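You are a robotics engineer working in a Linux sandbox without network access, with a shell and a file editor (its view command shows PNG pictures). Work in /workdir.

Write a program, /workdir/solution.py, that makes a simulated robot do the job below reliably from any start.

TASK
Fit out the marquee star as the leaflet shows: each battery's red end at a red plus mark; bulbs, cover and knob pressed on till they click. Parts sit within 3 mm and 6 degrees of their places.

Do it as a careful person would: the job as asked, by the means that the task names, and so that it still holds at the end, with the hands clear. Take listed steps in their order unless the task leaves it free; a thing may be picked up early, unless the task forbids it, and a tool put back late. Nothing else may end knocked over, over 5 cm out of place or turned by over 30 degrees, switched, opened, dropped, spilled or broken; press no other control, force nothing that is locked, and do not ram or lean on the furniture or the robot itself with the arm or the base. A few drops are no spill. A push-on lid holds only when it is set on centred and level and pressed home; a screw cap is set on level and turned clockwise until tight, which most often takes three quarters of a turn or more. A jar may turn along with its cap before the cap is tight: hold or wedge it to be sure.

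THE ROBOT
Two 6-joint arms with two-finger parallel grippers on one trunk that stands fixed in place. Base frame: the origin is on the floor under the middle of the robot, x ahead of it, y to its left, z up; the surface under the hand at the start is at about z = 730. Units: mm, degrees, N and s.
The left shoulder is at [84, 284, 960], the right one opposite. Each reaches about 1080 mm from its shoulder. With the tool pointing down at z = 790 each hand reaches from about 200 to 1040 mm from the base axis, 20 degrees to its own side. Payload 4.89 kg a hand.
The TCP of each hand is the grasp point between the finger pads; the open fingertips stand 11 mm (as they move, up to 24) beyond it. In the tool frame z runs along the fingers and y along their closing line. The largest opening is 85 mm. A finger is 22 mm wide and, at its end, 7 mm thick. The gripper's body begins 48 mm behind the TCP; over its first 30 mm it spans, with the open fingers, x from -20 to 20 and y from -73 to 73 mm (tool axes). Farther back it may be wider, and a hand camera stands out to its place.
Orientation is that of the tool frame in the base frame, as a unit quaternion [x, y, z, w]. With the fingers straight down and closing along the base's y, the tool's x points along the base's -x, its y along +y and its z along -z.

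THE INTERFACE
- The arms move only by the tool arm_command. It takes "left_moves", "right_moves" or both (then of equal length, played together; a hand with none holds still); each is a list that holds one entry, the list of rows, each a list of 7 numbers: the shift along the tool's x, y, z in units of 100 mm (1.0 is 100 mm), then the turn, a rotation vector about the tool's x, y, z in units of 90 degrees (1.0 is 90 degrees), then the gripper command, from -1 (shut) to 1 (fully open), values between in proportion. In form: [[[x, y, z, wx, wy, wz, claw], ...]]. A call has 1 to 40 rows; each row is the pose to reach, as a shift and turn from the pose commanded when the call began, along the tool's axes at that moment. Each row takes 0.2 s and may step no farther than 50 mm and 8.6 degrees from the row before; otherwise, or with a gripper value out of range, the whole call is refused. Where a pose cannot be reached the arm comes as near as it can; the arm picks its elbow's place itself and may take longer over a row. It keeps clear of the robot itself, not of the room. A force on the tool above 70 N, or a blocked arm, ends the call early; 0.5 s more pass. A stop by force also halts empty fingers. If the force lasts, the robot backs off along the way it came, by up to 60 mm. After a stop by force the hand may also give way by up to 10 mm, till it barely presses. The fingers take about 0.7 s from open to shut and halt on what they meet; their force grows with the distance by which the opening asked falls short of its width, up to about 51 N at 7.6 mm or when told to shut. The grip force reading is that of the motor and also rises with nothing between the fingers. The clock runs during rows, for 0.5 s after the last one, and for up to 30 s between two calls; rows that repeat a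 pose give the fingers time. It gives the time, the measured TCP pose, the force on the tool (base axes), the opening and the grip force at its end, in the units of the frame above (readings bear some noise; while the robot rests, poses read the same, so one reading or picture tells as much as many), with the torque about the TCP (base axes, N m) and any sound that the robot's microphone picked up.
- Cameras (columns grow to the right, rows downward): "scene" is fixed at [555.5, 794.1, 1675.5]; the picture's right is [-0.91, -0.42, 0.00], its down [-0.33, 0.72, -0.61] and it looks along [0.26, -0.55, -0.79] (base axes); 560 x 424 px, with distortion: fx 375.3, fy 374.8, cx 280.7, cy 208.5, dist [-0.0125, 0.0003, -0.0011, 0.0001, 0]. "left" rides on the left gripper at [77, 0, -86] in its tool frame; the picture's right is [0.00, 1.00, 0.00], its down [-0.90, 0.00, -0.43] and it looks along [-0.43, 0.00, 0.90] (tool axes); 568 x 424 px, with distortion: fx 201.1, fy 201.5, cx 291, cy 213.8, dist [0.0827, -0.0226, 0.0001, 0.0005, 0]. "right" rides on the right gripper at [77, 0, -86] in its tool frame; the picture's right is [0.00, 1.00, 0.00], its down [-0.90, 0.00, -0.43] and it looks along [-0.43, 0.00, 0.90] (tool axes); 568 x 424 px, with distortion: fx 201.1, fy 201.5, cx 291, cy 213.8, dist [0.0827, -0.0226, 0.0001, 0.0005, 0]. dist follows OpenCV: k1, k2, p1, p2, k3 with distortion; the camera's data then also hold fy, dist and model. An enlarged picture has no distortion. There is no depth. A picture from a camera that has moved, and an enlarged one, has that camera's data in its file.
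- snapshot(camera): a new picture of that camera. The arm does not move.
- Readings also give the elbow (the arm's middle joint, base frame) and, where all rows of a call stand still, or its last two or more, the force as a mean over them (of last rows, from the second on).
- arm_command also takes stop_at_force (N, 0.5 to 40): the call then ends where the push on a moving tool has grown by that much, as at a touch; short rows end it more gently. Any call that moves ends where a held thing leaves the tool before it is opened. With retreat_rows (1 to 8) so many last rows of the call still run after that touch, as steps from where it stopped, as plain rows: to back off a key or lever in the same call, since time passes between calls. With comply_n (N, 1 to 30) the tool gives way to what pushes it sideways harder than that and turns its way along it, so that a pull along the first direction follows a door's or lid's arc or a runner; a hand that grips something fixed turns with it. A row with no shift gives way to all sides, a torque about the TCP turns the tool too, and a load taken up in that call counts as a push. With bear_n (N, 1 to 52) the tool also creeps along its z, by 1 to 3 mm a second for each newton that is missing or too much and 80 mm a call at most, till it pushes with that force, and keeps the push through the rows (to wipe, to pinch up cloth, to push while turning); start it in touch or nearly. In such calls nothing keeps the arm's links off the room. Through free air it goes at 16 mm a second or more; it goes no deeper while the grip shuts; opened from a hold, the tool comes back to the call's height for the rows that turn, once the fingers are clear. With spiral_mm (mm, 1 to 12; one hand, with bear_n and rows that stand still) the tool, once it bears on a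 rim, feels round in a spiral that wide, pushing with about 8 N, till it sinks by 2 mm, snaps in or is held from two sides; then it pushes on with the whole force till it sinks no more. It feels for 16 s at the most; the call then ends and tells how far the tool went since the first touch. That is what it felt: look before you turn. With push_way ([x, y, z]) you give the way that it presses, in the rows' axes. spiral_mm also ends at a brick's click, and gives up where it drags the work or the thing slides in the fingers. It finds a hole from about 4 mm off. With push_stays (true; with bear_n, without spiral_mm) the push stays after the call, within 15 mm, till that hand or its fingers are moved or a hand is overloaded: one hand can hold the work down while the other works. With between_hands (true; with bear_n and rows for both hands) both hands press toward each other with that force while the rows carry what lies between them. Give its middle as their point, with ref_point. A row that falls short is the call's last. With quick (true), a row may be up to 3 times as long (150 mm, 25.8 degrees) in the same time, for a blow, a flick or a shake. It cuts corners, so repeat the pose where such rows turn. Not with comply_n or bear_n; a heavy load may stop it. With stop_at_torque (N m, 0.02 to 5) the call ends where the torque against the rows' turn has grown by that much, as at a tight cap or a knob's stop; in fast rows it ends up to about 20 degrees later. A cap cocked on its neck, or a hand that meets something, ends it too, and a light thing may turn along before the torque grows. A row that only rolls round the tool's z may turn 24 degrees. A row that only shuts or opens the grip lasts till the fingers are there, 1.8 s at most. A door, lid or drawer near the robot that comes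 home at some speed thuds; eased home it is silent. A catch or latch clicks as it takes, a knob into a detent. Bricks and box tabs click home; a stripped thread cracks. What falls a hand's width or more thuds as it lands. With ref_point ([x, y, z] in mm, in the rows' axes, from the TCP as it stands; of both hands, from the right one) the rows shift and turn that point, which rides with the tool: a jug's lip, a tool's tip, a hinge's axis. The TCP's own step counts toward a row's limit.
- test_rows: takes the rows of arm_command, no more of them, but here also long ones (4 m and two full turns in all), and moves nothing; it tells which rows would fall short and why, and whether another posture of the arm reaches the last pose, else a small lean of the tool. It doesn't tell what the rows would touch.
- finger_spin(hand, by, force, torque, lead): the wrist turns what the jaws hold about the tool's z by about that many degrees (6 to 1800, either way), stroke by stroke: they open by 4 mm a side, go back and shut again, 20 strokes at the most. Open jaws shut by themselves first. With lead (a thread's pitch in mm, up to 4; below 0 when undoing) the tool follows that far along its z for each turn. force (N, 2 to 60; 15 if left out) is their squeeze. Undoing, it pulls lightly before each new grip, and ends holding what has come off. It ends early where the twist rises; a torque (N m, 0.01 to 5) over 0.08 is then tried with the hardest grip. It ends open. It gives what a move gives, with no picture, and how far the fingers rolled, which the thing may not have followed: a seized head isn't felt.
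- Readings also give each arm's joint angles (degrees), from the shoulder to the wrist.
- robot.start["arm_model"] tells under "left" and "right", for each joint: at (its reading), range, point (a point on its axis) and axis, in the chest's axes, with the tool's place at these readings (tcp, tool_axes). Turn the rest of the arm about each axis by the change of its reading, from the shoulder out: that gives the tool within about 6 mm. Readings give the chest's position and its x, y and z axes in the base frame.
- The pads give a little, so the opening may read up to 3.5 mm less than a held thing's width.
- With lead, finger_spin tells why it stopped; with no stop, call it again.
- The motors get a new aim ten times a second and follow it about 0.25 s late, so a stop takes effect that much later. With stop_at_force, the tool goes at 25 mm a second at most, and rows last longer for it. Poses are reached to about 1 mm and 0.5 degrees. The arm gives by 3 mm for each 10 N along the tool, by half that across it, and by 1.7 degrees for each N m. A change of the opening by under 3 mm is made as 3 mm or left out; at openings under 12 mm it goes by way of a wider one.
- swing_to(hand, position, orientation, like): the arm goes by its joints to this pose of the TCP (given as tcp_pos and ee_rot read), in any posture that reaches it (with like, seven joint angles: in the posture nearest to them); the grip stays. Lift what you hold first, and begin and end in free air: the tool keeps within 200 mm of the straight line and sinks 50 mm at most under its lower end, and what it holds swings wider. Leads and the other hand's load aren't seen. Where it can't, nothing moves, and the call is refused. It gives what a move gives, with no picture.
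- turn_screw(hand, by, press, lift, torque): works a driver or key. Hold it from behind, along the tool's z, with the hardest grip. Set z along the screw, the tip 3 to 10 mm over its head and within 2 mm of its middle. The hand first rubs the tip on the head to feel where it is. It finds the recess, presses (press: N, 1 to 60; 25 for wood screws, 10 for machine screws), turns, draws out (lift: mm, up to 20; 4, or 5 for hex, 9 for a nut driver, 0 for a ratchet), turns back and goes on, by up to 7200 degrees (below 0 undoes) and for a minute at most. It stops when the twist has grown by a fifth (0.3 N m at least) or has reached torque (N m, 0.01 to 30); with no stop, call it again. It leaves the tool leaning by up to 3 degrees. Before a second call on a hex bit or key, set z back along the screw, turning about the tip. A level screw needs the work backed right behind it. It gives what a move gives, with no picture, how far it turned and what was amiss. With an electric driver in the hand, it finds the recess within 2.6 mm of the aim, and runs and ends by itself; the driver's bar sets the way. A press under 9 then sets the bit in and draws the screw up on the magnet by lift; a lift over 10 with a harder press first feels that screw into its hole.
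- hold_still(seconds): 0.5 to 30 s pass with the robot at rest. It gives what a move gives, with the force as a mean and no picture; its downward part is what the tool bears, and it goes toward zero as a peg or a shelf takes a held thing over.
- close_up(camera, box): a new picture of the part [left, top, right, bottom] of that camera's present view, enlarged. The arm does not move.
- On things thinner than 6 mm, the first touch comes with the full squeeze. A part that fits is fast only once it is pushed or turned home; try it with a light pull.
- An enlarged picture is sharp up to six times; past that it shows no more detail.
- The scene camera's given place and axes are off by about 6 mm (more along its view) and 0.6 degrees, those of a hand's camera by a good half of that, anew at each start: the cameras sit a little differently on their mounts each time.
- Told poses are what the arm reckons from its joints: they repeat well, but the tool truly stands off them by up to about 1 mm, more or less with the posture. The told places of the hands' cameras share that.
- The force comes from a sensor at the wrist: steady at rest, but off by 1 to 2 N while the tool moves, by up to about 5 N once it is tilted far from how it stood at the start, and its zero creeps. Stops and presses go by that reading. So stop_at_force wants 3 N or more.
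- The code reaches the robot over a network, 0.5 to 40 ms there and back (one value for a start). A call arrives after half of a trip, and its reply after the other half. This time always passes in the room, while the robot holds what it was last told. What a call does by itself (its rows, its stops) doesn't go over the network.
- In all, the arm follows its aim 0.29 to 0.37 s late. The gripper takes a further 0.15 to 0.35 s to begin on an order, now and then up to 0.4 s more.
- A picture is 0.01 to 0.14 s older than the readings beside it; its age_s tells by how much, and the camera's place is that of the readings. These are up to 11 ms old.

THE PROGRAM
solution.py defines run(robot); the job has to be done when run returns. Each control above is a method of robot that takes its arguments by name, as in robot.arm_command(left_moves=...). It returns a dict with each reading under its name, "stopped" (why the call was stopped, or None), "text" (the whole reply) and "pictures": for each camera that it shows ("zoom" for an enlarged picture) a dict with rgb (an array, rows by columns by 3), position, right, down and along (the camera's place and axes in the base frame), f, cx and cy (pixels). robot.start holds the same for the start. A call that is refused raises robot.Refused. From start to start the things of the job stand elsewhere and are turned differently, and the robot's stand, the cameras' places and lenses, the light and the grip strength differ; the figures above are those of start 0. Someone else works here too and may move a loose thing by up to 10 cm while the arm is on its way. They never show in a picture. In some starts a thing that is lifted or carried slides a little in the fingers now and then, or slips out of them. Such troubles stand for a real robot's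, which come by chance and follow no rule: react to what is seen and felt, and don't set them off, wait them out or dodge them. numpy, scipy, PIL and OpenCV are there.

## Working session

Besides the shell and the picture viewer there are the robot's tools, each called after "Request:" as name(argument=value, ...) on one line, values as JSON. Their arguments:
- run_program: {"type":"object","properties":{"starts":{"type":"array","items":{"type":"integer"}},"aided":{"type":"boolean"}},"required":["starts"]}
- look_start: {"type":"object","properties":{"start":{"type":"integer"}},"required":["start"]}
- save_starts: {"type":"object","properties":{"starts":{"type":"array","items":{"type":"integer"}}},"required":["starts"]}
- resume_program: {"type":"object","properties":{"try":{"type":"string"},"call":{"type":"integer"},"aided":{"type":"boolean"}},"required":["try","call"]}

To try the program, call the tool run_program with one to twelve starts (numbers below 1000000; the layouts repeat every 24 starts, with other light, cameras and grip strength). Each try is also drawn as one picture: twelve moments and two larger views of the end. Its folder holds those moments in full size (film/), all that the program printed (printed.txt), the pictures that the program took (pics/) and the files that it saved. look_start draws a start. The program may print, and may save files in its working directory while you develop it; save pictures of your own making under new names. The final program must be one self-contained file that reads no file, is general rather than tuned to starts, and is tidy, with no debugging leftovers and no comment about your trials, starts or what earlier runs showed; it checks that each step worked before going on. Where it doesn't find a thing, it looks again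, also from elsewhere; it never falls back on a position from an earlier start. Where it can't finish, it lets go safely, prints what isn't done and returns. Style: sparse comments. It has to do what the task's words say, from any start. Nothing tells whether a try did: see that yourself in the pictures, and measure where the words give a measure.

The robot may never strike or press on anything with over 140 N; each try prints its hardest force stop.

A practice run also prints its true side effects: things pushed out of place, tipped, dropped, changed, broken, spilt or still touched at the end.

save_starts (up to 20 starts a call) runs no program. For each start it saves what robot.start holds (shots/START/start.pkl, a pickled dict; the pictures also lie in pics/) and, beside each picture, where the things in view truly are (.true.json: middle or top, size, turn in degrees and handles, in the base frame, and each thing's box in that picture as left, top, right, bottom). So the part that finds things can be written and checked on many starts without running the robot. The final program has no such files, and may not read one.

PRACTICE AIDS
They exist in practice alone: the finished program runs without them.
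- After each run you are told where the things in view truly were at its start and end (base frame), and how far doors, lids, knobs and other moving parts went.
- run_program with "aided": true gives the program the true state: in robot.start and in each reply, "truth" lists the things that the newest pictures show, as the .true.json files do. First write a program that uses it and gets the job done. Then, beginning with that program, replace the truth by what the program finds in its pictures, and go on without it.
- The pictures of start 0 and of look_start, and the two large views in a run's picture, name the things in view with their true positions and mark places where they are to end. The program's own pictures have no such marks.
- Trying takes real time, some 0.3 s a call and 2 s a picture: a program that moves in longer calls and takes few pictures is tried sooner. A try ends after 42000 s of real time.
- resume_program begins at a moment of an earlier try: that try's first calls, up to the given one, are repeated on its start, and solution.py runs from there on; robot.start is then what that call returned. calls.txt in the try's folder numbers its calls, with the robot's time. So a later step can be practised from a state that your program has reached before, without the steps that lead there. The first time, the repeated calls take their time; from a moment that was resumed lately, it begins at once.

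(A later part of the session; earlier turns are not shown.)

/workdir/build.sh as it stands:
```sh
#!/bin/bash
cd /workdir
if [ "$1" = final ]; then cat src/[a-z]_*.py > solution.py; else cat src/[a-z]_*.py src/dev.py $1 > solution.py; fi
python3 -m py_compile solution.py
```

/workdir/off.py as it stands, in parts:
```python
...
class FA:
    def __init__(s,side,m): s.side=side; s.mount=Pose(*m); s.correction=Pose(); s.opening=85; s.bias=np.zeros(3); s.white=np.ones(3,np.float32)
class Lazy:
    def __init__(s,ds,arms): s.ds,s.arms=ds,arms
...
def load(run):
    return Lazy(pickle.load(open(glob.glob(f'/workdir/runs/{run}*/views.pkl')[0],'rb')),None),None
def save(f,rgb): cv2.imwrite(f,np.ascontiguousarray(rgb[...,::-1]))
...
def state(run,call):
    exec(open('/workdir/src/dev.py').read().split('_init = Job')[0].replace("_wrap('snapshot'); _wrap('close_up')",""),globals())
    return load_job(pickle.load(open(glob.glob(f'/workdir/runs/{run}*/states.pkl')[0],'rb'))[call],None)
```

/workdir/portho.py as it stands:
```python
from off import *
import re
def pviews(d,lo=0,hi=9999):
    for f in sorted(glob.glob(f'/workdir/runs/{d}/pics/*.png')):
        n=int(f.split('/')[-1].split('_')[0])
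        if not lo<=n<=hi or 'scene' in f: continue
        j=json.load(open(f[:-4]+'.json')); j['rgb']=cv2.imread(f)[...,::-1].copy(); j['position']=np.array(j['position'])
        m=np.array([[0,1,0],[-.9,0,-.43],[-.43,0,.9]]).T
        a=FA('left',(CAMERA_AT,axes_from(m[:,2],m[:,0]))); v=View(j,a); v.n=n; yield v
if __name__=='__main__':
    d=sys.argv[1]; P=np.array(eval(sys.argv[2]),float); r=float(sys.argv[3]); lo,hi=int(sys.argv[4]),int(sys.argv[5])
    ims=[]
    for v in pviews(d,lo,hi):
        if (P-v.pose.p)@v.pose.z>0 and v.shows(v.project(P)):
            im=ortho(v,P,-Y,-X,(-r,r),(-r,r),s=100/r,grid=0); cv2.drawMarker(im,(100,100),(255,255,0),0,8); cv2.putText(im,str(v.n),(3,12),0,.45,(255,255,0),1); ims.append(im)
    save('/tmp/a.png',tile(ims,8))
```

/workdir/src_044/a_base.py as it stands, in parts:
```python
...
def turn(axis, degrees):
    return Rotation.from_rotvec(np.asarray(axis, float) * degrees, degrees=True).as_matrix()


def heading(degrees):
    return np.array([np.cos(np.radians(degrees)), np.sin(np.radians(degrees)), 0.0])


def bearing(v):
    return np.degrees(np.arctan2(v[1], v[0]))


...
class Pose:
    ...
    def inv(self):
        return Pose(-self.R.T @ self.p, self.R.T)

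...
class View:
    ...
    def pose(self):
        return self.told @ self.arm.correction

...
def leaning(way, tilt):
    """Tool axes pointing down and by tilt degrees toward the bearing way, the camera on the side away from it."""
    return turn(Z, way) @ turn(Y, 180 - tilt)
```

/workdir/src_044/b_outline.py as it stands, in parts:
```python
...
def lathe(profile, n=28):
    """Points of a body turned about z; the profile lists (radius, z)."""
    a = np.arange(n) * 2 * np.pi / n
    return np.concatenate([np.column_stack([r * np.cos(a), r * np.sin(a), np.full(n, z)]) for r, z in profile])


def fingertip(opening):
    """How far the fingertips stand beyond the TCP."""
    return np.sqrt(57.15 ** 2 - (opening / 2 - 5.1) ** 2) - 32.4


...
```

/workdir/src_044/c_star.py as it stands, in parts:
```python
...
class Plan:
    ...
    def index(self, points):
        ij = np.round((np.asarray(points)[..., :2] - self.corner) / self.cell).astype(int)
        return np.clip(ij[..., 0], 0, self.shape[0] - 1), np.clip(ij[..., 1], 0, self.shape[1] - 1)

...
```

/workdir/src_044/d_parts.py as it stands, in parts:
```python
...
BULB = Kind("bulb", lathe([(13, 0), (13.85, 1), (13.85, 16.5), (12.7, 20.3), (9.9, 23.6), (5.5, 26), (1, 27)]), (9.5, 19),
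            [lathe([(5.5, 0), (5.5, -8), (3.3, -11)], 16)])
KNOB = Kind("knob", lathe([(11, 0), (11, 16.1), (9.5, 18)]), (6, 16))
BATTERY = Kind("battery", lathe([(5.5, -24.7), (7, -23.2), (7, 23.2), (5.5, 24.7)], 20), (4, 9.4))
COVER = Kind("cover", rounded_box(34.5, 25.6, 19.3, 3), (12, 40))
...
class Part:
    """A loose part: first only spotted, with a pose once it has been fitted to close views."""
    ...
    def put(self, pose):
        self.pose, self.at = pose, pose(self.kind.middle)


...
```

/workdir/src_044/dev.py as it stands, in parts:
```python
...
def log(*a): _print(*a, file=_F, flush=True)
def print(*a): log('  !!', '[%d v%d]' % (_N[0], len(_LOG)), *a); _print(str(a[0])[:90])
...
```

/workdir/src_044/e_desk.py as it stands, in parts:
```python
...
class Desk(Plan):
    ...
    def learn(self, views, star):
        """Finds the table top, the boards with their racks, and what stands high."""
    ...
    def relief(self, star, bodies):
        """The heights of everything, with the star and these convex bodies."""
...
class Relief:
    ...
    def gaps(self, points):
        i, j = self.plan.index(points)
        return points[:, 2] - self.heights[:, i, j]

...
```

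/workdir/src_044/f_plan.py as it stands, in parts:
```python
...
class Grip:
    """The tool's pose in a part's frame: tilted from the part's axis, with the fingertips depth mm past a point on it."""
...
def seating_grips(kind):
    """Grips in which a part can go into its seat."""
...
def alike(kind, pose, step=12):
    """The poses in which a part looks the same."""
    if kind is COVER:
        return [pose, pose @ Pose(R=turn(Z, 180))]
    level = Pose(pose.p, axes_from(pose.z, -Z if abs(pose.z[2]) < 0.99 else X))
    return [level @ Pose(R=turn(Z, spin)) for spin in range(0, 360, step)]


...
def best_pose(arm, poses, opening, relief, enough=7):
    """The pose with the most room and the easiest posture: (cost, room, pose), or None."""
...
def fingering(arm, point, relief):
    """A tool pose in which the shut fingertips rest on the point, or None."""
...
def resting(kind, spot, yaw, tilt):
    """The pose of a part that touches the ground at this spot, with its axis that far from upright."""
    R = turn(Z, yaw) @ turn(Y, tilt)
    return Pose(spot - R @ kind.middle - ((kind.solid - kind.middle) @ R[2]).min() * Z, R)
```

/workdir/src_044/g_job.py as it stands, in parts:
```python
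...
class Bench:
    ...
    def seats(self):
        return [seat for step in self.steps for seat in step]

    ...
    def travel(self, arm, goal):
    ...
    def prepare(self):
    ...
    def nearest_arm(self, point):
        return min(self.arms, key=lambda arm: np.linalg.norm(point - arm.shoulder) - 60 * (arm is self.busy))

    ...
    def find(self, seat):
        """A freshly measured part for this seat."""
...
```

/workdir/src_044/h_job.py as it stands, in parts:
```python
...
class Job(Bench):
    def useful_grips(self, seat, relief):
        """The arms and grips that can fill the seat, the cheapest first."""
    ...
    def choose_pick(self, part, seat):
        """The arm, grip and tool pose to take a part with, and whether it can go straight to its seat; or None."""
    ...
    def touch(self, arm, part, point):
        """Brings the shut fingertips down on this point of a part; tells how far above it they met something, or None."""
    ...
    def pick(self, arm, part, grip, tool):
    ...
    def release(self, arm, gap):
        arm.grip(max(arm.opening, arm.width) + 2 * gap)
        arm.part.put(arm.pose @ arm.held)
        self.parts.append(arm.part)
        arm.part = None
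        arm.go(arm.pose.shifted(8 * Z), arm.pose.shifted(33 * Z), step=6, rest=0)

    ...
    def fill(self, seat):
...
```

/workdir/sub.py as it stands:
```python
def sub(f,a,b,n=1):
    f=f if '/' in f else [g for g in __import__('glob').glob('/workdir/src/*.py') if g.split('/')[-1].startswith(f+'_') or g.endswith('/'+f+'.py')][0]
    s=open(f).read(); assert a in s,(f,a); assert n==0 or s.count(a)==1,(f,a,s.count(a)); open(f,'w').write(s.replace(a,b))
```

View /tmp/a.png

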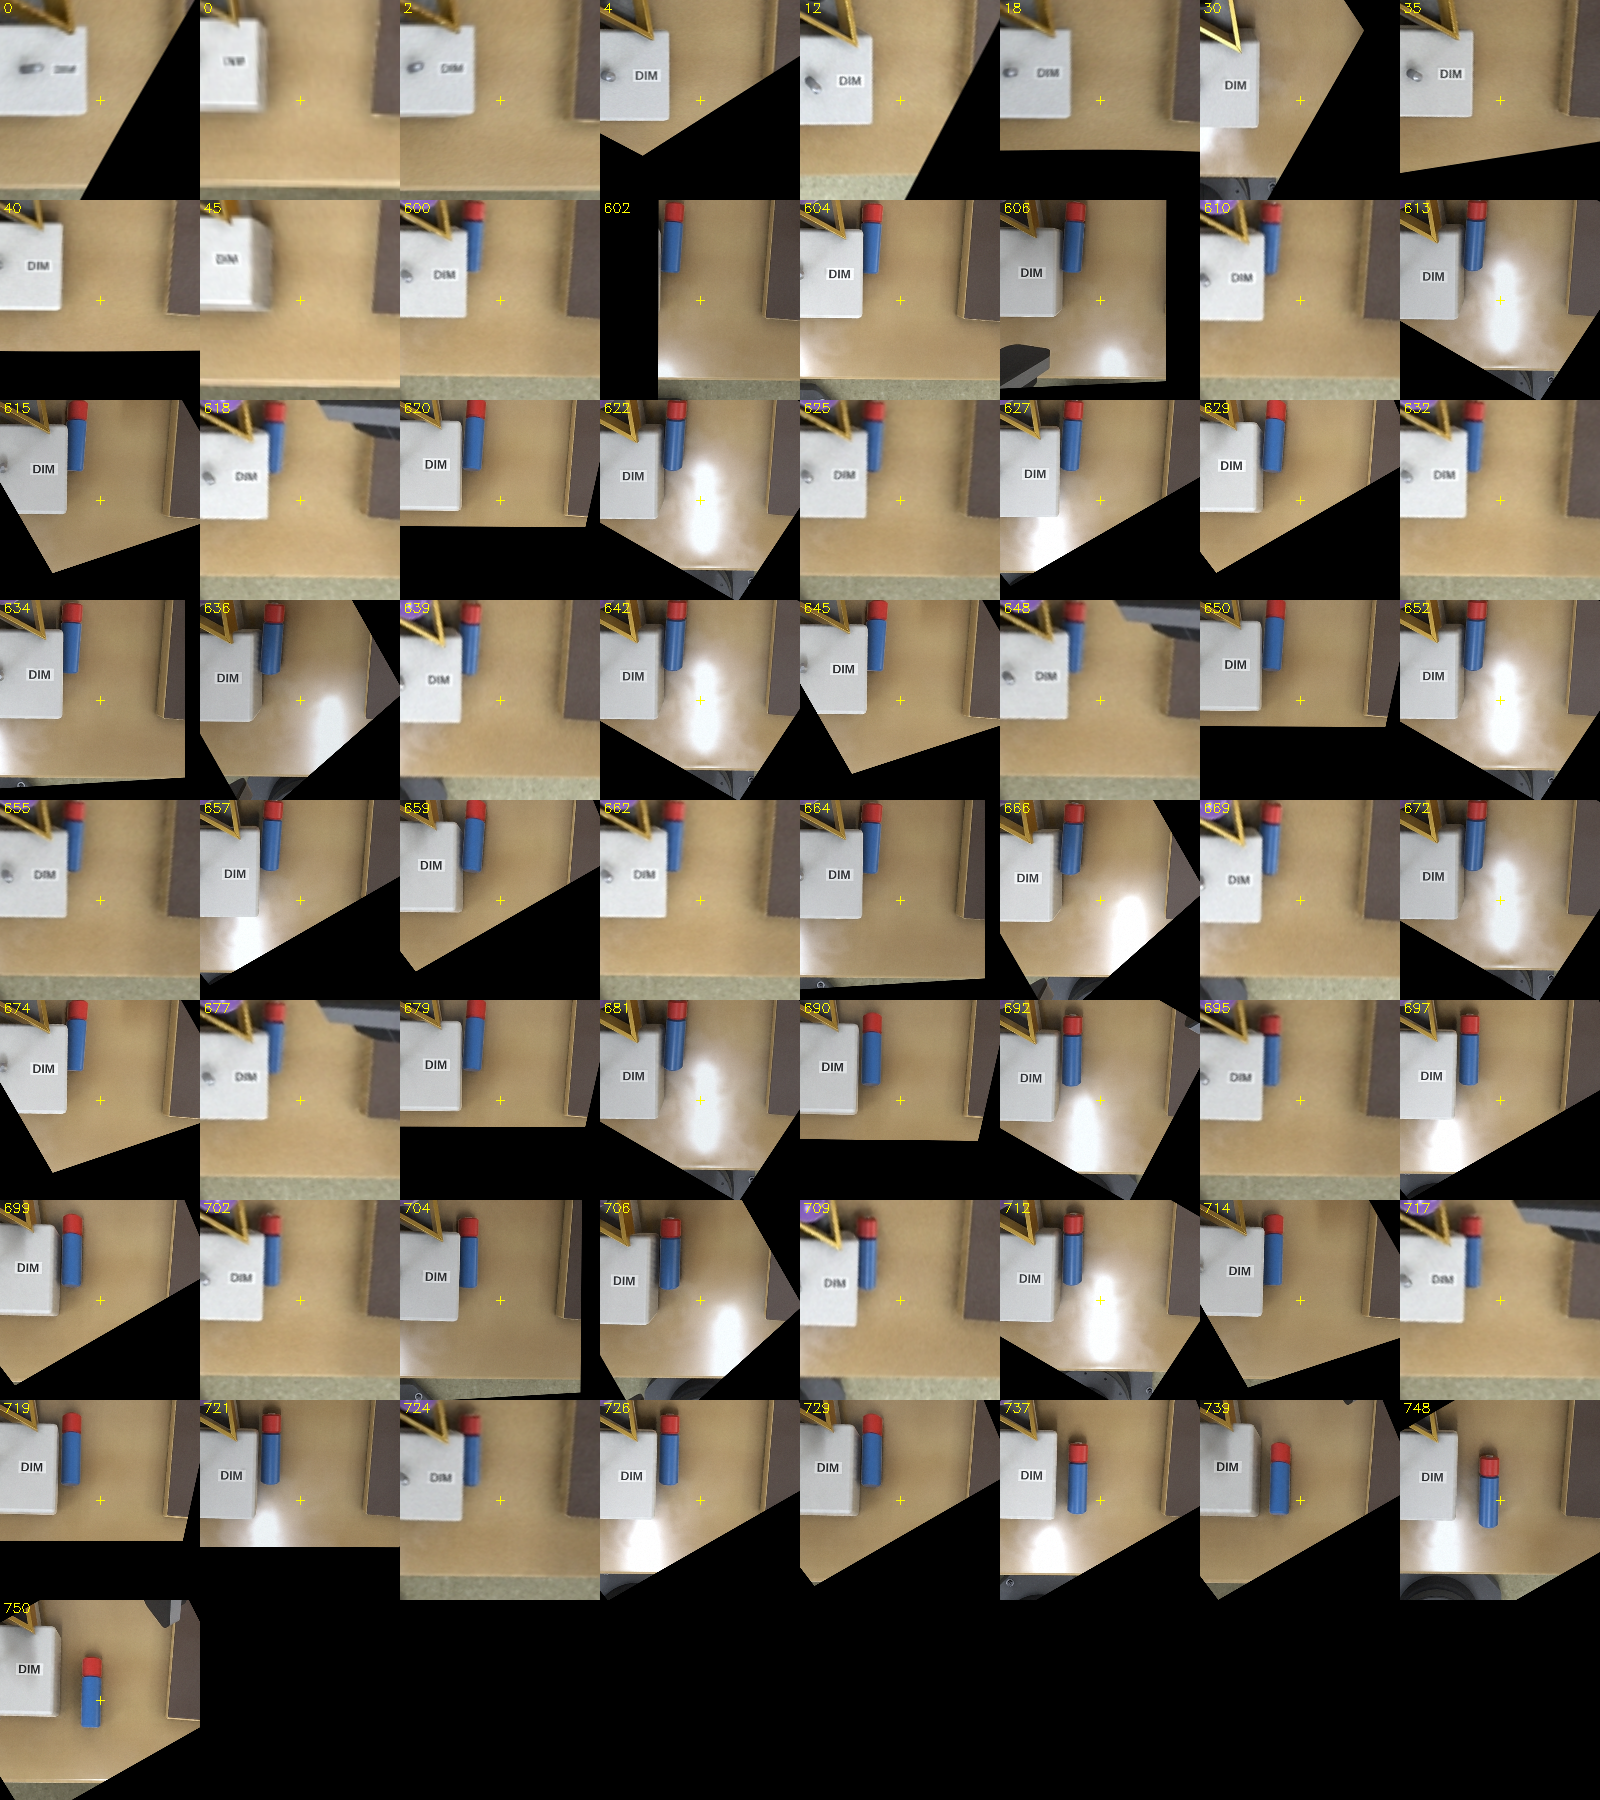

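```bash
cd /workdir && cat src/dev.py; cat exp/drag.py; cat mc.py; cat sub.py; ls exp
```

```text
import pickle as _pk, traceback as _tb, sys as _sys, time as _time, io as _io, zlib as _zl, os as _os, glob as _gl
np.set_printoptions(precision=2, suppress=True, linewidth=200)
_F = open('log.txt', 'w') if 'runs' in _os.getcwd() else _sys.stdout
_print = print
def log(*a): _print(*a, file=_F, flush=True)
def print(*a): log('  !!', '[%d v%d]' % (_N[0], len(_LOG)), *a); _print(str(a[0])[:90])
_LOG, _N, _JOB, _STATES = [], [0], [], {}
def keep(tag, v, **kw):
    _LOG.append(dict(tag=tag, png=cv2.imencode('.jpg', v.rgb, [cv2.IMWRITE_JPEG_QUALITY, 95, cv2.IMWRITE_JPEG_SAMPLING_FACTOR, cv2.IMWRITE_JPEG_SAMPLING_FACTOR_444])[1], told=(v.told.p, v.told.R), f=v.f, c=v.c, dist=v.dist, side=v.arm.side,
                     opening=v.opening, mount=(v.arm.mount.p, v.arm.mount.R), white=v.arm.white, call=_N[0], bias=v.arm.bias,
                     corr=(v.arm.correction.p, v.arm.correction.R), **kw))
    return v
class _Robot:
    def __init__(s, r): s._r, s.start, s.Refused, s.truth = r, r.start, r.Refused, r.start.get('truth')
    def __getattr__(s, n):
        def f(**kw):
            _N[0] += 1
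            out = getattr(s._r, n)(**kw)
            s.truth = out.get('truth') or s.truth
            s.t = out.get('t') or s.__dict__.get('t')
            if n == 'arm_command':
                extra = [l[:230].replace("the force on the tool changed by as much as was asked; the commanded pose now lies on the row's line, as far along as the tool got", 'touch') for l in out['text'].split('\n') if l and not l.startswith(('t:', 'left_', 'right_', 'chest', 'left joints', 'right joints', 'truth'))]
                fr = _sys._getframe(1); arm = fr.f_locals['self']
                while fr.f_code.co_name in ('command', 'go', 'grip', 'move', 'rise', 'bear', 'travel'): fr = fr.f_back
                name, L = fr.f_code.co_name, fr.f_locals
                p = np.array(out[arm.side + '_tcp_pos']) + arm.bias + arm.skew; F = np.array(out[arm.side + '_wrist_force'])
                ref = {'set_in': 'home', 'pick': 'tool', 'touch': 'pose', 'lay_down': 'goal'}.get(name)
                if 'stop_at_force' in kw and ref: log('    [%d] %s %s F%s %s' % (_N[0], name, np.round(p - L[ref].p, 1), F, [e for e in extra if not e.endswith('touch')] or ''))
                elif 'bear_n' in kw: log('    [%d] bear %s h %.1f F%s %s' % (_N[0], kw['bear_n'], L.get('height', 0) - (L.get('before', p[2]) - p[2]), F, extra or ''))
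                elif extra or out['stopped']: log('    [%d] t=%.0f %s %s' % (_N[0], out['t'], name, extra))
            return out
        return f
def _wrap(name):
    old = getattr(Arm, name)
    def f(self, *a, **k):
        p0 = self.pose; v = old(self, *a, **k); j = _JOB[0]
        return keep(_sys._getframe(1).f_code.co_name, v, args=a, truth=self.robot.truth, star=j.star and (j.star.p, j.star.R), done=[s.name for s in j.seated()])
    setattr(Arm, name, f)
_wrap('snapshot'); _wrap('close_up')
_G = globals()
class _P(_pk.Pickler):
    def persistent_id(s, o):
        if isinstance(o, _Robot): return 'robot'
        if isinstance(o, type) and _G.get(o.__name__) is o and o.__name__ != 'Rotation': return o.__name__
        if isinstance(o, Kind): return o.name.upper()
def dump_job(job):
    b = _io.BytesIO(); xy, job.desk.xy = job.desk.xy, None
    for arm in job.arms: arm.reply = {k: v for k, v in arm.reply.items() if k != 'pictures'}; arm.lens.shades = None; arm.lens.rgb = arm.lens.rgb * 0
    _P(b).dump(job); job.desk.xy = xy
    return _zl.compress(b.getvalue(), 1)
def load_job(data, robot):
    class _U(_pk.Unpickler):
        def persistent_load(s, n): return robot if n == 'robot' else _G[n]
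    job = _U(_io.BytesIO(_zl.decompress(data))).load(); job.desk.xy = Desk().xy
    return job
_init = Job.__init__
def _ji(self, robot):
    _JOB.append(self); _init(self, robot)
Job.__init__ = _ji
def checkpoint(self, name):
    log('== %s [call %d, view %d]' % (name, _N[0], len(_LOG))); _STATES[_N[0]] = dump_job(self)
_fill = Job.fill
def _jf(self, seat):
    checkpoint(self, seat.name); return _fill(self, seat)
Job.fill = _jf
def _after(name, f):
    old = getattr(Job, name)
    def g(self, *a, **k):
        box = {}
        def prof(fr, ev, arg):
            if ev == 'return' and fr.f_code is old.__code__: box.update(fr.f_locals)
            return prof if fr.f_code is old.__code__ else None
        def tr(fr, ev, arg):
            if fr.f_code is old.__code__: fr.f_trace_lines = False; return prof
        prev = _sys.gettrace(); _sys.settrace(tr); r = None
        try: r = old(self, *a, **k); return r
        finally:
            _sys.settrace(prev)
            try: log('  %s v%d' % (name, len(_LOG)), *f(self, box, r))
            except Exception as e: log('  %s ?' % name, repr(e)[:50])
    setattr(Job, name, g)
R1 = lambda v: np.round(v, 1)
_after('check_hold', lambda s, L, r: (R1(L['x']), R1(L['agreed'] * 100), L['arm'].opening))
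_after('choose_pick', lambda s, L, r: (L['part'].at.round(), L['part'].pose.z, r and (r[0].side, r[3], r[2].z, R1(L['least']), R1(L['relief'].room(arm_points(r[0], r[2], r[1].width + 9))))))
_after('pick', lambda s, L, r: (R1(L['shift']), R1(L['agreed'] * 100), L['arm'].opening))
_after('track_star', lambda s, L, r: (R1(L['x']), R1(agreement(L['outlines']) * 100), sum(o.agreed for o in L['outlines'])))
_after('choose_rest', lambda s, L, r: (r.p.round(), r.z, R1(L['least'])))
_after('sight_star', lambda s, L, r: (r, R1(L['x']), R1(agreement(L['outlines']) * 100), s.star.p, bearing(s.star.x)))
_after('drag', lambda s, L, r: (L['way'],))
_after('calibrate', lambda s, L, r: (L['arm'].side, L['_'], L['arm'].bias, L['arm'].white, len(L['views']), L['arm'].mount.p - CAMERA_AT))
_insp = Job.inspect
def _ins(self, part):
    at = part.at.round(); r = _insp(self, part)
    if not r: log('  inspect v%d FAILED' % len(_LOG), part.paints, at)
    return r
Job.inspect = _ins
_adv = Job.advance
def _ja(self, seat):
    _STATES[_N[0]] = dump_job(self); return _adv(self, seat)
Job.advance = _ja
_run = run
def run(robot):
    t = _time.time()
    r = _Robot(robot)
    try:
        if robot.start['t'] > 1:
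            name, call = open('/workdir/resume.txt').read().split()
            _N[0] = int(call)
            job = load_job(_pk.load(open(_gl.glob('/workdir/runs/%s*/states.pkl' % name)[0], 'rb'))[int(call)], r)
            _JOB.append(job); Job.prepare = lambda self: None
            Job.__init__ = lambda self, robot: (self.__dict__.update(job.__dict__), _JOB.__setitem__(0, self)) and None
        _run(r)
    except Exception: log(_tb.format_exc()); _print(_tb.format_exc()[-500:])
    finally:
        print('real %d cpu %d views %d' % (_time.time() - t, _time.process_time(), len(_LOG)))
        _pk.dump(_LOG, open('views.pkl', 'wb')); _pk.dump(_STATES, open('states.pkl', 'wb'))

def _w2(self):
    self.prepare()
    for part in [p for p in self.parts if p.kind is BULB and p.rating>-1.5]:
        try:
            if part in self.parts and self.inspect(part) and abs(part.pose.z[2])<0.7:
                for k in range(2):
                    at,z=part.at,part.pose.z; self.drag(part); way=part.drags[-1][1]; tz=self.busy.pose.z
                    if not self.inspect(part): break
                    d=part.at-at; log('DRAG',at.round(),'axis.way %.2f'%(z@way),'tool',tz,'way',way[:2],'along %.1f across %.1f'%(d@way,np.cross(way,d)[2]))
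        except Trouble as e: log('TR',e); self.recover()
Job.work=_w2
from off import *
import time
r=sys.argv[1]; st=pickle.load(open(f'/workdir/runs/{r}/states.pkl','rb')); job=state(r,sorted(st)[0]); vs,_=load(r)
wide=[vs[i] for i in range(25) if vs.ds[i]['tag']=='overview'][:6]
job.desk=Desk(); job.desk.learn(wide,job.star); d=job.desk; job.parts=[]
rel=job.relief(); rng=np.random.default_rng(int(sys.argv[2])); seat=job.seats[2]
job.useful_grips=lambda s,r,u=job.useful_grips(seat,rel): u
job.relief=lambda without=None: rel
mg=moving_grips; N=0; bad=[[],[]]
while N<int(sys.argv[3]):
    xy=np.array([rng.uniform(job.star.p[0]+40,job.star.p[0]+230),rng.uniform(-450,600)])
    if not d.top[d.index(xy)] or abs(xy[1]-job.star.p[1])<130: continue
    p=Part((BULB,('blue',)),[0,0,0]); p.put(resting(BULB,np.append(xy,d.ground(xy)),rng.uniform(0,360),90))
    S=p.pose(BULB.solid)
    if rel.gaps(S)[0].min()<-2.5 or d.clutter[d.index(S)].any(): continue
    N+=1; res=[]
    for k in (0,1):
        c=job.choose_askew(p) if k else job.choose_pick(p,seat)
        if c is None: bad[k].append((*p.at[:2].round().astype(int).tolist(),int(bearing(p.pose.z))))
        if c is not None: break
print(r,N,len(bad[0]),len(bad[1]),bad[1])
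im=np.clip((rel.heights[0]-730)*6+60*d.top,0,255).astype(np.uint8); im=np.dstack([im]*3)
im=cv2.resize(im,None,fx=2,fy=2,interpolation=cv2.INTER_NEAREST)
for k,col in ((0,(0,255,0)),(1,(255,0,0))):
    for x,y,a in bad[k]:
        i,j=d.index((x,y)); h=heading(a)*12
        cv2.circle(im,(2*j,2*i),10,col,1); cv2.line(im,(2*j,2*i),(int(2*j+h[1]),int(2*i+h[0])),col,1)
save(f'/tmp/m{sys.argv[2]}.png',im[650:1100,380:1600][::-1,::-1])
def sub(f,a,b,n=1):
    f=f if '/' in f else [g for g in __import__('glob').glob('/workdir/src/*.py') if g.split('/')[-1].startswith(f+'_') or g.endswith('/'+f+'.py')][0]
    s=open(f).read(); assert a in s,(f,a); assert n==0 or s.count(a)==1,(f,a,s.count(a)); open(f,'w').write(s.replace(a,b))
a.py
askew.py
b.py
body.py
chair.py
drag.py
hull.py
leaf.py
lean.py
pull.py
touch.py
```

```bash
cd /workdir && cat > /tmp/e.py <<'E'
from sub import sub
sub('f','''    def __init__(self, width, height, tilt, depth, roll=0, cost=0.0, spin=0):
        R = leaning(spin, tilt) @ turn(Z, roll)
        self.tool = Pose(height * Z - (fingertip(width) - depth) * R[:, 2], R)
''','''    def __init__(self, width, height, tilt, depth, roll=0, cost=0.0, spin=0, aside=0):
        R = leaning(spin, tilt) @ turn(Z, roll)
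        self.tool = Pose(height * Z + R @ (aside, 0, depth - fingertip(width)), R)
''')
sub('f','''    if kind not in (BULB, KNOB):
        return seating_grips(kind)
''','''    if kind is COVER:
        return seating_grips(kind)
    ends = kind.solid[:, 2]
    length, middle = np.ptp(ends), (ends.min() + ends.max()) / 2
    if kind is BATTERY:
        return seating_grips(kind) + [Grip(length, middle, 90, 4, roll, 1 + abs(aside) / 4, aside=aside)
                                      for aside in (0, 6, -6) for roll in (90, 270)]
''')
sub('f','''    ends = kind.solid[:, 2]
    by_ends = [Grip(np.ptp(ends), (ends.min() + ends.max()) / 2, 90, depth, roll, cost)
               for depth, cost in ((6, 1.5), (3.5, 2.5)) for roll in (90, 270)]
''','''    by_ends = [Grip(length, middle, 90, depth, roll, cost) for depth, cost in ((6, 1.5), (3.5, 2.5)) for roll in (90, 270)]
''')
sub('h','''        if self.touch(arm, part, np.append(part.at[:2], solid[:, 2].max() - 1) - 5 * way) is not None:
''','''        points = [np.append(part.at[:2], solid[:, 2].max() - 1) + s * way for s in (-5, -2, 1, 4)]
        if self.touch(arm, part, next((p for p in points if fingering(arm, p, relief)), points[0])) is not None:
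''')
E
PYTHONPATH=. python3 /tmp/e.py && ./build.sh && ls runs | grep -E "^04[1-3]|^039" ; grep -n "def state" -A12 off.py
cat > mcb.py <<'E'
from off import *
r=sys.argv[1]; st=pickle.load(open(f'/workdir/runs/{r}/states.pkl','rb')); job=state(r,sorted(st)[0]); vs,_=load(r)
wide=[vs[i] for i in range(25) if vs.ds[i]['tag']=='overview'][:6]
job.desk=Desk(); job.desk.learn(wide,job.star); d=job.desk; job.parts=[]
for s in job.seats[:11]: s.done=True
rel=job.relief(); rng=np.random.default_rng(int(sys.argv[2])); seat=job.seats[12]
job.useful_grips=lambda s,r,u=job.useful_grips(seat,rel): u
job.relief=lambda without=None: rel
N=0; res=[]
while N<int(sys.argv[3]):
    q=job.star([rng.uniform(-200,-40),rng.uniform(-330,110),0]); xy=q[:2]
    if not d.top[d.index(xy)]: continue
    g=float(rel.heights[0][d.index(xy)])
    yaw=rng.choice([0,90,rng.uniform(0,180)])+bearing(job.star.x)
    p=Part((BATTERY,('blue','red')),[0,0,0]); p.put(resting(BATTERY,np.append(xy,g),yaw,90))
    S=p.pose(lathe([(6.5,z) for z in np.linspace(-24,24,9)],8))
    if rel.gaps(S)[0].min()<-1 or rel.gaps(S)[3].min()>0: continue
    N+=1; c=job.choose_pick(p,seat); k=0 if c and c[1].width<20 else 1 if c else 2
    if k==2 and not any(fingering(job.nearest_arm(p.at),p.at+6*Z+s*heading(yaw+90),rel) for s in (0,4,-4)): k=3
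    res.append((k,xy,yaw))
print(r,np.bincount([k for k,_,_ in res]))
im=np.clip((rel.heights[0]-730)*4+60*d.top,0,255).astype(np.uint8); im=np.dstack([im]*3)
im=cv2.resize(im,None,fx=4,fy=4,interpolation=cv2.INTER_NEAREST)
for k,xy,a in res:
    i,j=d.index(xy); h=heading(a)*49
    cv2.line(im,(int(4*j-h[1]),int(4*i-h[0])),(int(4*j+h[1]),int(4*i+h[0])),[(0,200,0),(0,0,255),(255,200,0),(255,0,0)][k],2)
i,j=d.index(job.star.p); save('/tmp/a.png',im[4*i-440:4*i+100,4*j-760:4*j+300][::-1,::-1])
E
time ./py mcb.py 039_start44 1 150
```

```text
039_start44
039_start48
039_start49
039_start50
039_start51
039_start52
039_start56
039_start57
041_start200
041_start207
041_start210
042_start32
042_start33
043_start32
043_start33
43:def state(run,call):
44-    exec(open('/workdir/src/dev.py').read().split('_init = Job')[0].replace("_wrap('snapshot'); _wrap('close_up')",""),globals())
45-    return load_job(pickle.load(open(glob.glob(f'/workdir/runs/{run}*/states.pkl')[0],'rb'))[call],None)
039_start44 [86 52 12]
real	0m16.635s
user	0m16.193s
sys	0m0.472s
```

View /tmp/a.png

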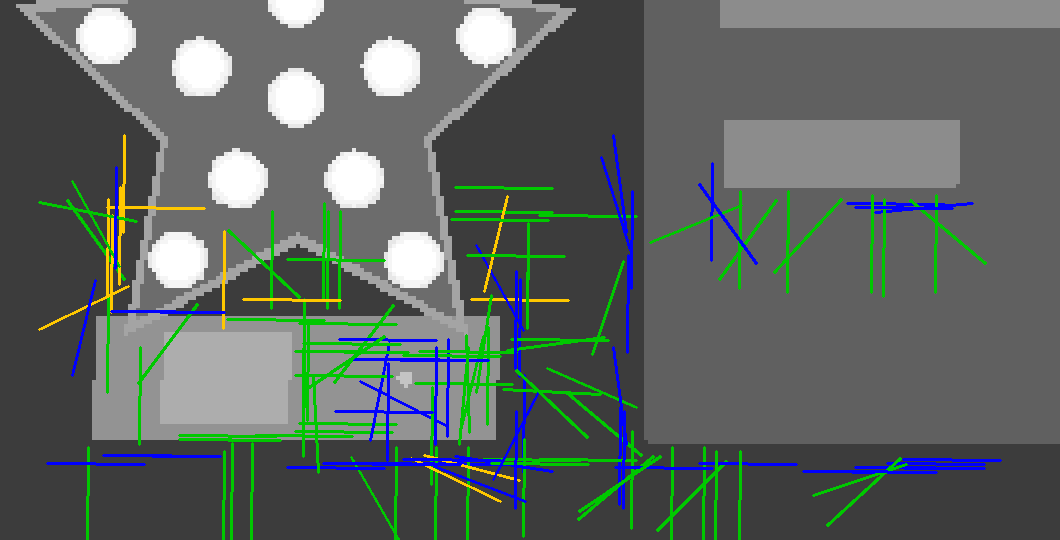

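```bash
cd /workdir && cat > exp/wall.py <<'E'

def _w2(self):
    self.prepare()
    k=int(round(self.star.p[0]))
    spots=[[(-128,-109,0),(-179,-20,90)],[(-100,-109,0),(-145,-109,180)],[(-179,40,-90),(-110,-108,0)]][int(self.robot.start['right_tcp_pos'][0]*10)%3]
    for seat,(x,y,yaw) in zip(self.steps[3],spots):
        part=self.find(seat); arm,grip,tool,direct=self.choose_pick(part,seat); self.pick(arm,part,grip,tool)
        place=self.star@resting(BATTERY,np.array([x,y,20.]),yaw,90)
        goal=best_pose(arm,[p@arm.held.inv() for p in alike(BATTERY,place) if (p@arm.held.inv()).z[2]<-.9],20,self.relief())[2]
        self.travel(arm,goal); self.release(arm,2); part.pose=None
        log('DROPPED',x,y,yaw); self.fill(seat); print(f'{x},{y},{yaw} done={seat.done}')
Job.work=_w2
E
./build.sh exp/wall.py
```

```text
(no output)
```

Request:
run_program(starts=[3,4,5,6])

```text
start 3: the program ran to its end; ended at 287 s after 160 calls; force stops 0; side effects: none; picture: runs/045_start3/film.png
truly, at the start (base frame, mm): marquee star middle [799.0, 50.0, 747.0], turned -90.0 degrees; star battery middle [693.0, -197.0, 750.0], turned -94.0 degrees; star battery middle [686.0, -302.0, 750.0], turned -94.0 degrees; marquee bulb middle [849.0, -438.0, 744.0], turned -86.0 degrees; marquee bulb middle [749.0, 420.0, 753.0], turned -44.0 degrees; marquee bulb middle [816.0, -207.0, 753.0], turned 167.0 degrees; marquee bulb middle [613.0, 356.0, 744.0], turned -179.0 degrees; marquee bulb middle [948.0, -133.0, 744.0], turned -1.0 degrees; marquee bulb middle [736.0, 336.0, 753.0], turned -72.0 degrees; marquee bulb middle [809.0, -262.0, 753.0], turned 179.0 degrees; marquee bulb middle [839.0, 526.0, 745.0], turned -175.0 degrees; marquee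 bulb middle [1017.0, -360.0, 744.0], turned -46.0 degrees; marquee bulb middle [784.0, 338.0, 753.0], turned -92.0 degrees; marquee bulb middle [882.0, 228.0, 753.0], turned -144.0 degrees; battery cover middle [642.0, 276.0, 745.0], turned -105.0 degrees; dimmer knob middle [822.0, 254.0, 748.0], turned 18.0 degrees
truly, at the end (base frame, mm): marquee star middle [800.0, 50.0, 747.0], turned -90.0 degrees; star battery middle [683.0, 85.0, 759.0], turned -90.0 degrees; star battery middle [660.0, 85.0, 759.0], turned 90.0 degrees; marquee bulb middle [849.0, -438.0, 744.0], turned -86.0 degrees; marquee bulb middle [749.0, 420.0, 753.0], turned -44.0 degrees; marquee bulb middle [816.0, -207.0, 753.0], turned 167.0 degrees; marquee bulb middle [613.0, 356.0, 744.0], turned -179.0 degrees; marquee bulb middle [948.0, -133.0, 744.0], turned -1.0 degrees; marquee bulb middle [736.0, 336.0, 753.0], turned -72.0 degrees; marquee bulb middle [809.0, -262.0, 753.0], turned 179.0 degrees; marquee bulb middle [839.0, 526.0, 745.0], turned -175.0 degrees; marquee bulb middle [1017.0, -360.0, 744.0], turned -46.0 degrees; marquee bulb middle [784.0, 338.0, 753.0], turned -92.0 degrees; marquee bulb middle [882.0, 228.0, 753.0], turned -144.0 degrees; battery cover middle [642.0, 276.0, 745.0], turned -105.0 degrees; dimmer knob middle [822.0, 254.0, 748.0], turned 18.0 degrees
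-128,-109,0 done=True
-179,-20,90 done=True
not done: middle yellow bulb, inner red bulb, inner blue bulb, inner orange bulb, inner pu
real 540 cpu 27 views 44

start 4: the program ran to its end; ended at 311 s after 162 calls; force stops 0; side effects: none; picture: runs/045_start4/film.png
truly, at the start (base frame, mm): marquee star middle [799.0, 50.0, 747.0], turned -90.0 degrees; star battery middle [688.0, -210.0, 750.0], turned -89.0 degrees; star battery middle [689.0, -315.0, 750.0], turned -89.0 degrees; marquee bulb middle [929.0, -467.0, 746.0], turned -104.0 degrees; marquee bulb middle [723.0, 373.0, 753.0], turned -31.0 degrees; marquee bulb middle [784.0, -322.0, 753.0], turned 168.0 degrees; marquee bulb middle [946.0, 425.0, 744.0], turned -155.0 degrees; marquee bulb middle [880.0, -170.0, 753.0], turned -175.0 degrees; marquee bulb middle [816.0, 414.0, 753.0], turned -38.0 degrees; marquee bulb middle [725.0, -210.0, 753.0], turned -92.0 degrees; marquee bulb middle [640.0, 497.0, 753.0], turned -50.0 degrees; marquee bulb middle [935.0, -342.0, 744.0], turned -149.0 degrees; marquee bulb middle [746.0, 424.0, 753.0], turned 165.0 degrees; marquee bulb middle [954.0, 308.0, 744.0], turned 168.0 degrees; battery cover middle [627.0, 341.0, 747.0], turned -171.0 degrees; dimmer knob middle [681.0, 220.0, 739.0], turned -47.0 degrees
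truly, at the end (base frame, mm): marquee star middle [800.0, 50.0, 747.0], turned -90.0 degrees; star battery middle [684.0, 86.0, 759.0], turned -90.0 degrees; star battery middle [660.0, 85.0, 759.0], turned 90.0 degrees; marquee bulb middle [929.0, -467.0, 746.0], turned -104.0 degrees; marquee bulb middle [723.0, 373.0, 753.0], turned -31.0 degrees; marquee bulb middle [784.0, -322.0, 753.0], turned 168.0 degrees; marquee bulb middle [946.0, 425.0, 744.0], turned -155.0 degrees; marquee bulb middle [880.0, -170.0, 753.0], turned -175.0 degrees; marquee bulb middle [816.0, 414.0, 753.0], turned -38.0 degrees; marquee bulb middle [725.0, -210.0, 753.0], turned -92.0 degrees; marquee bulb middle [640.0, 497.0, 753.0], turned -50.0 degrees; marquee bulb middle [935.0, -342.0, 744.0], turned -149.0 degrees; marquee bulb middle [746.0, 424.0, 753.0], turned 165.0 degrees; marquee bulb middle [954.0, 308.0, 744.0], turned 168.0 degrees; battery cover middle [627.0, 341.0, 747.0], turned -171.0 degrees; dimmer knob middle [681.0, 220.0, 739.0], turned -47.0 degrees
-128,-109,0 done=True
-179,-20,90 done=True
not done: middle yellow bulb, inner red bulb, inner blue bulb, inner orange bulb, inner pu
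real 487 cpu 29 views 44

start 5: the program ran to its end; ended at 295 s after 160 calls; force stops 0; side effects: none; picture: runs/045_start5/film.png
truly, at the start (base frame, mm): marquee star middle [793.0, 101.0, 747.0], turned -91.0 degrees; star battery middle [683.0, -136.0, 750.0], turned -95.0 degrees; star battery middle [675.0, -240.0, 750.0], turned -95.0 degrees; marquee bulb middle [760.0, -337.0, 753.0], turned 172.0 degrees; marquee bulb middle [785.0, 485.0, 758.0], turned -90.0 degrees; marquee bulb middle [770.0, -133.0, 758.0], turned -95.0 degrees; marquee bulb middle [896.0, 466.0, 753.0], turned 115.0 degrees; marquee bulb middle [858.0, -104.0, 753.0], turned 49.0 degrees; marquee bulb middle [741.0, 347.0, 753.0], turned 111.0 degrees; marquee bulb middle [718.0, -220.0, 753.0], turned -149.0 degrees; marquee bulb middle [803.0, 531.0, 753.0], turned 157.0 degrees; marquee bulb middle [894.0, -274.0, 753.0], turned -40.0 degrees; marquee bulb middle [722.0, 408.0, 753.0], turned -101.0 degrees; marquee bulb middle [860.0, 284.0, 753.0], turned -71.0 degrees; battery cover middle [648.0, 304.0, 748.0], turned 154.0 degrees; dimmer knob middle [741.0, 493.0, 748.0], turned -1.0 degrees
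truly, at the end (base frame, mm): marquee star middle [793.0, 101.0, 747.0], turned -91.0 degrees; star battery middle [678.0, 137.0, 759.0], turned -91.0 degrees; star battery middle [655.0, 138.0, 759.0], turned 89.0 degrees; marquee bulb middle [760.0, -337.0, 753.0], turned 172.0 degrees; marquee bulb middle [785.0, 485.0, 758.0], turned -90.0 degrees; marquee bulb middle [770.0, -133.0, 758.0], turned -95.0 degrees; marquee bulb middle [896.0, 466.0, 753.0], turned 115.0 degrees; marquee bulb middle [858.0, -104.0, 753.0], turned 49.0 degrees; marquee bulb middle [741.0, 347.0, 753.0], turned 111.0 degrees; marquee bulb middle [718.0, -220.0, 753.0], turned -149.0 degrees; marquee bulb middle [803.0, 531.0, 753.0], turned 157.0 degrees; marquee bulb middle [1109.0, -370.0, 744.0], turned 152.0 degrees; marquee bulb middle [722.0, 408.0, 753.0], turned -101.0 degrees; marquee bulb middle [860.0, 284.0, 753.0], turned -71.0 degrees; battery cover middle [648.0, 304.0, 748.0], turned 154.0 degrees; dimmer knob middle [741.0, 493.0, 748.0], turned -1.0 degrees
-100,-109,0 done=True
-145,-109,180 done=True
not done: middle yellow bulb, inner red bulb, inner blue bulb, inner orange bulb, inner pu
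real 433 cpu 25 views 43

start 6: the program ran to its end; ended at 302 s after 162 calls; force stops 0; side effects: none; picture: runs/045_start6/film.png
truly, at the start (base frame, mm): marquee star middle [780.0, 48.0, 747.0], turned -93.0 degrees; star battery middle [675.0, -226.0, 750.0], turned -85.0 degrees; star battery middle [685.0, -330.0, 750.0], turned -85.0 degrees; marquee bulb middle [878.0, -427.0, 744.0], turned 8.0 degrees; marquee bulb middle [708.0, 399.0, 753.0], turned -83.0 degrees; marquee bulb middle [760.0, -208.0, 758.0], turned -85.0 degrees; marquee bulb middle [702.0, 475.0, 753.0], turned 90.0 degrees; marquee bulb middle [866.0, -198.0, 753.0], turned 81.0 degrees; marquee bulb middle [788.0, 380.0, 758.0], turned -82.0 degrees; marquee bulb middle [816.0, -264.0, 753.0], turned -136.0 degrees; marquee bulb middle [1015.0, 467.0, 744.0], turned -29.0 degrees; marquee bulb middle [903.0, -364.0, 753.0], turned 165.0 degrees; marquee bulb middle [834.0, 384.0, 753.0], turned -104.0 degrees; marquee bulb middle [946.0, 335.0, 744.0], turned 6.0 degrees; battery cover middle [634.0, 352.0, 746.0], turned -1.0 degrees; dimmer knob middle [787.0, 218.0, 741.0], turned -166.0 degrees
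truly, at the end (base frame, mm): marquee star middle [780.0, 48.0, 747.0], turned -93.0 degrees; star battery middle [666.0, 89.0, 759.0], turned -93.0 degrees; star battery middle [642.0, 90.0, 759.0], turned 87.0 degrees; marquee bulb middle [878.0, -427.0, 744.0], turned 8.0 degrees; marquee bulb middle [708.0, 399.0, 753.0], turned -83.0 degrees; marquee bulb middle [760.0, -208.0, 758.0], turned -85.0 degrees; marquee bulb middle [702.0, 475.0, 753.0], turned 90.0 degrees; marquee bulb middle [866.0, -198.0, 753.0], turned 81.0 degrees; marquee bulb middle [788.0, 380.0, 758.0], turned -82.0 degrees; marquee bulb middle [816.0, -264.0, 753.0], turned -136.0 degrees; marquee bulb middle [1015.0, 467.0, 744.0], turned -29.0 degrees; marquee bulb middle [834.0, 384.0, 753.0], turned -104.0 degrees; marquee bulb middle [946.0, 335.0, 744.0], turned 6.0 degrees; battery cover middle [634.0, 352.0, 746.0], turned -1.0 degrees; dimmer knob middle [787.0, 218.0, 741.0], turned -166.0 degrees
-100,-109,0 done=True
-145,-109,180 done=True
not done: middle yellow bulb, inner red bulb, inner blue bulb, inner orange bulb, inner pu
real 557 cpu 30 views 44
```

```bash
cd /workdir && ./build.sh final && grep -v "^    \[" runs/045_start5/log.txt | cut -c1-200 | head -60; ./py portho.py 045_start5 '(920,-290,750)' 130 0 999; cp /tmp/a.png /tmp/b.png;  ./py portho.py 045_start6 '(920,-364,750)' 130 0 999; python3 -c "
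import cv2,numpy as np
a,b=cv2.imread('/tmp/b.png'),cv2.imread('/tmp/a.png'); w=max(a.shape[1],b.shape[1])
cv2.imwrite('/tmp/a.png',np.vstack([cv2.copyMakeBorder(x,0,10,0,w-x.shape[1],0) for x in (a,b)]))"
```

```text
  sight_star v1 True [ 0.6 -1.  -1.4 -0.4] 80.8 [806.63 100.96 728.56] -0.3550008903429193
  calibrate v6 left 0 [ 0.    0.   -0.25] [0.97 1.   1.03] 5 [-0.1   0.07 -0.12]
  calibrate v14 right 0 [1.17 1.46 0.73] [0.99 1.   1.01] 5 [-0.17  0.02 -0.14]
  choose_pick v19 [ 684. -134.  750.] [-0.09 -1.   -0.  ] ('right', True, array([-0., -0., -1.]), np.float64(-7.8), np.float64(17.0))
  pick v20 [-0.2  0.1  0. ] 99.0 13.7
DROPPED -100 -109 0
== far battery [call 50, view 20]
  choose_pick v24 [704.  -5. 737.] [1. 0. 0.] ('left', False, array([ 0.,  0., -1.]), np.float64(2.9), np.float64(3.0))
  pick v25 [-0.   0.1 -0.1] 97.1 50.0
  choose_rest v25 [744. -21. 755.] [-0.   -0.26 -0.96] -11.9
  check_hold v26 [-0.7  0.  -0.3 -0.   0.3  0. ] 97.4 50.0
  choose_pick v28 [743. -21. 737.] [ 1.   -0.01  0.  ] ('left', True, array([ 0., -0., -1.]), np.float64(-7.6), np.float64(12.8))
  pick v29 [ 0.2 -0.  -0.1] 100.0 13.7
  check_hold v30 [ 0.  -0.   0.  -0.  -0.6 -0. ] 100.0 13.7
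  track_star v31 [ 0.3 -0.3  0.1  0.1] 89.1 244
  !! [98 v31] -100,-109,0 done=True
  choose_pick v33 [ 674. -238.  750.] [-0.08 -1.   -0.  ] ('right', True, array([-0., -0., -1.]), np.float64(-7.4), np.float64(7.0))
  pick v34 [ 0.4 -0.1  0. ] 100.0 13.7
DROPPED -145 -109 180
== near battery [call 114, view 34]
  choose_pick v36 [659.  -4. 737.] [-1.    0.02 -0.  ] ('right', False, array([ 0.  ,  0.21, -0.98]), np.float64(5.0), np.float64(1.0))
  pick v37 [-0.2  0.1 -0. ] 97.1 50.0
  choose_rest v37 [744. -20. 753.] [ 0.01  0.21 -0.98] inf
  check_hold v38 [ 0.4 -0.   0.3 -0.   0.1  0. ] 96.1 50.0
  choose_pick v40 [745. -12. 736.] [-1.    0.02 -0.  ] ('right', True, array([-0.,  0., -1.]), np.float64(-7.4), np.float64(9.9))
  pick v41 [ 0.3 -0.1  0. ] 95.9 14.0
  check_hold v42 [ 0.1  0.1 -0.3 -0.  -1.2  0. ] 100.0 14.0
  track_star v43 [-0.2  0.5  0.  -0.1] 95.8 248
  !! [157 v43] -145,-109,180 done=True
  !! [160 v43] not done: middle yellow bulb, inner red bulb, inner blue bulb, inner orange bulb, inner purple bulb, inner green bulb, outer red bulb, outer blue bulb, outer orange bulb, outer purple b
  !! [160 v43] real 433 cpu 25 views 43
```

View /tmp/a.png

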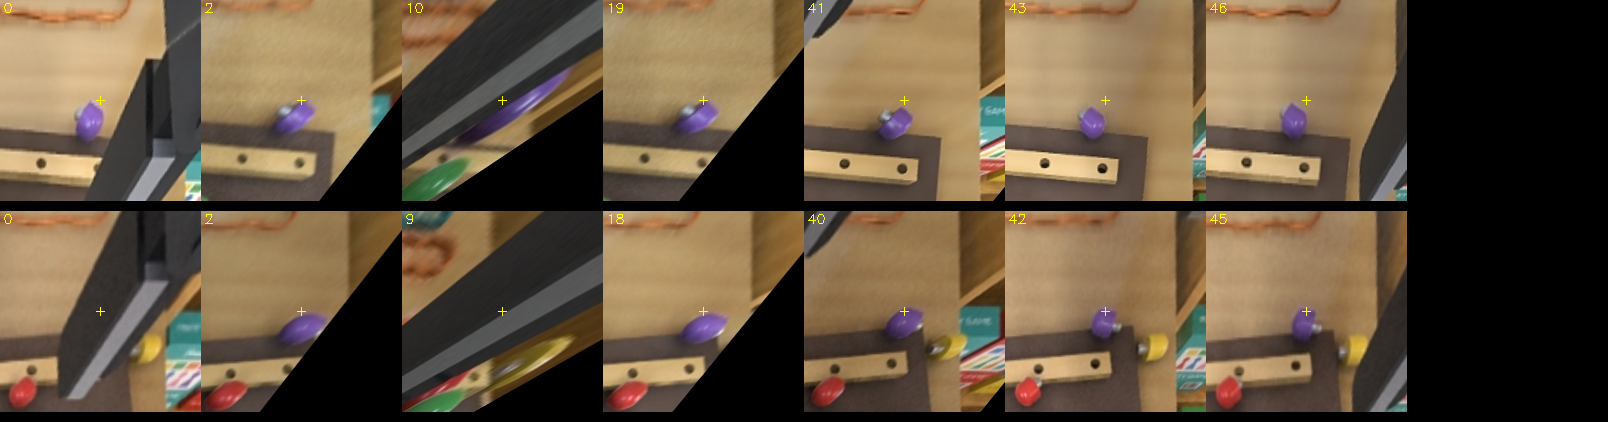

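```bash
cd /workdir && ./build.sh final && rm -rf src_046 && cp -r src src_046 && awk 'length>135' solution.py | wc -l && tail -12 solution.py
```

```text
0


def run(robot):
    job = Job(robot)
    try:
        job.work()
    except (Trouble, robot.Refused) as trouble:
        print(f"stopped: {trouble}")
    finally:
        job.withdraw()
    missing = [seat.name for seat in job.seats if not seat.done] if job.steps else ["everything"]
    print("not done: " + ", ".join(missing) if missing else "The star is fitted out.")
```

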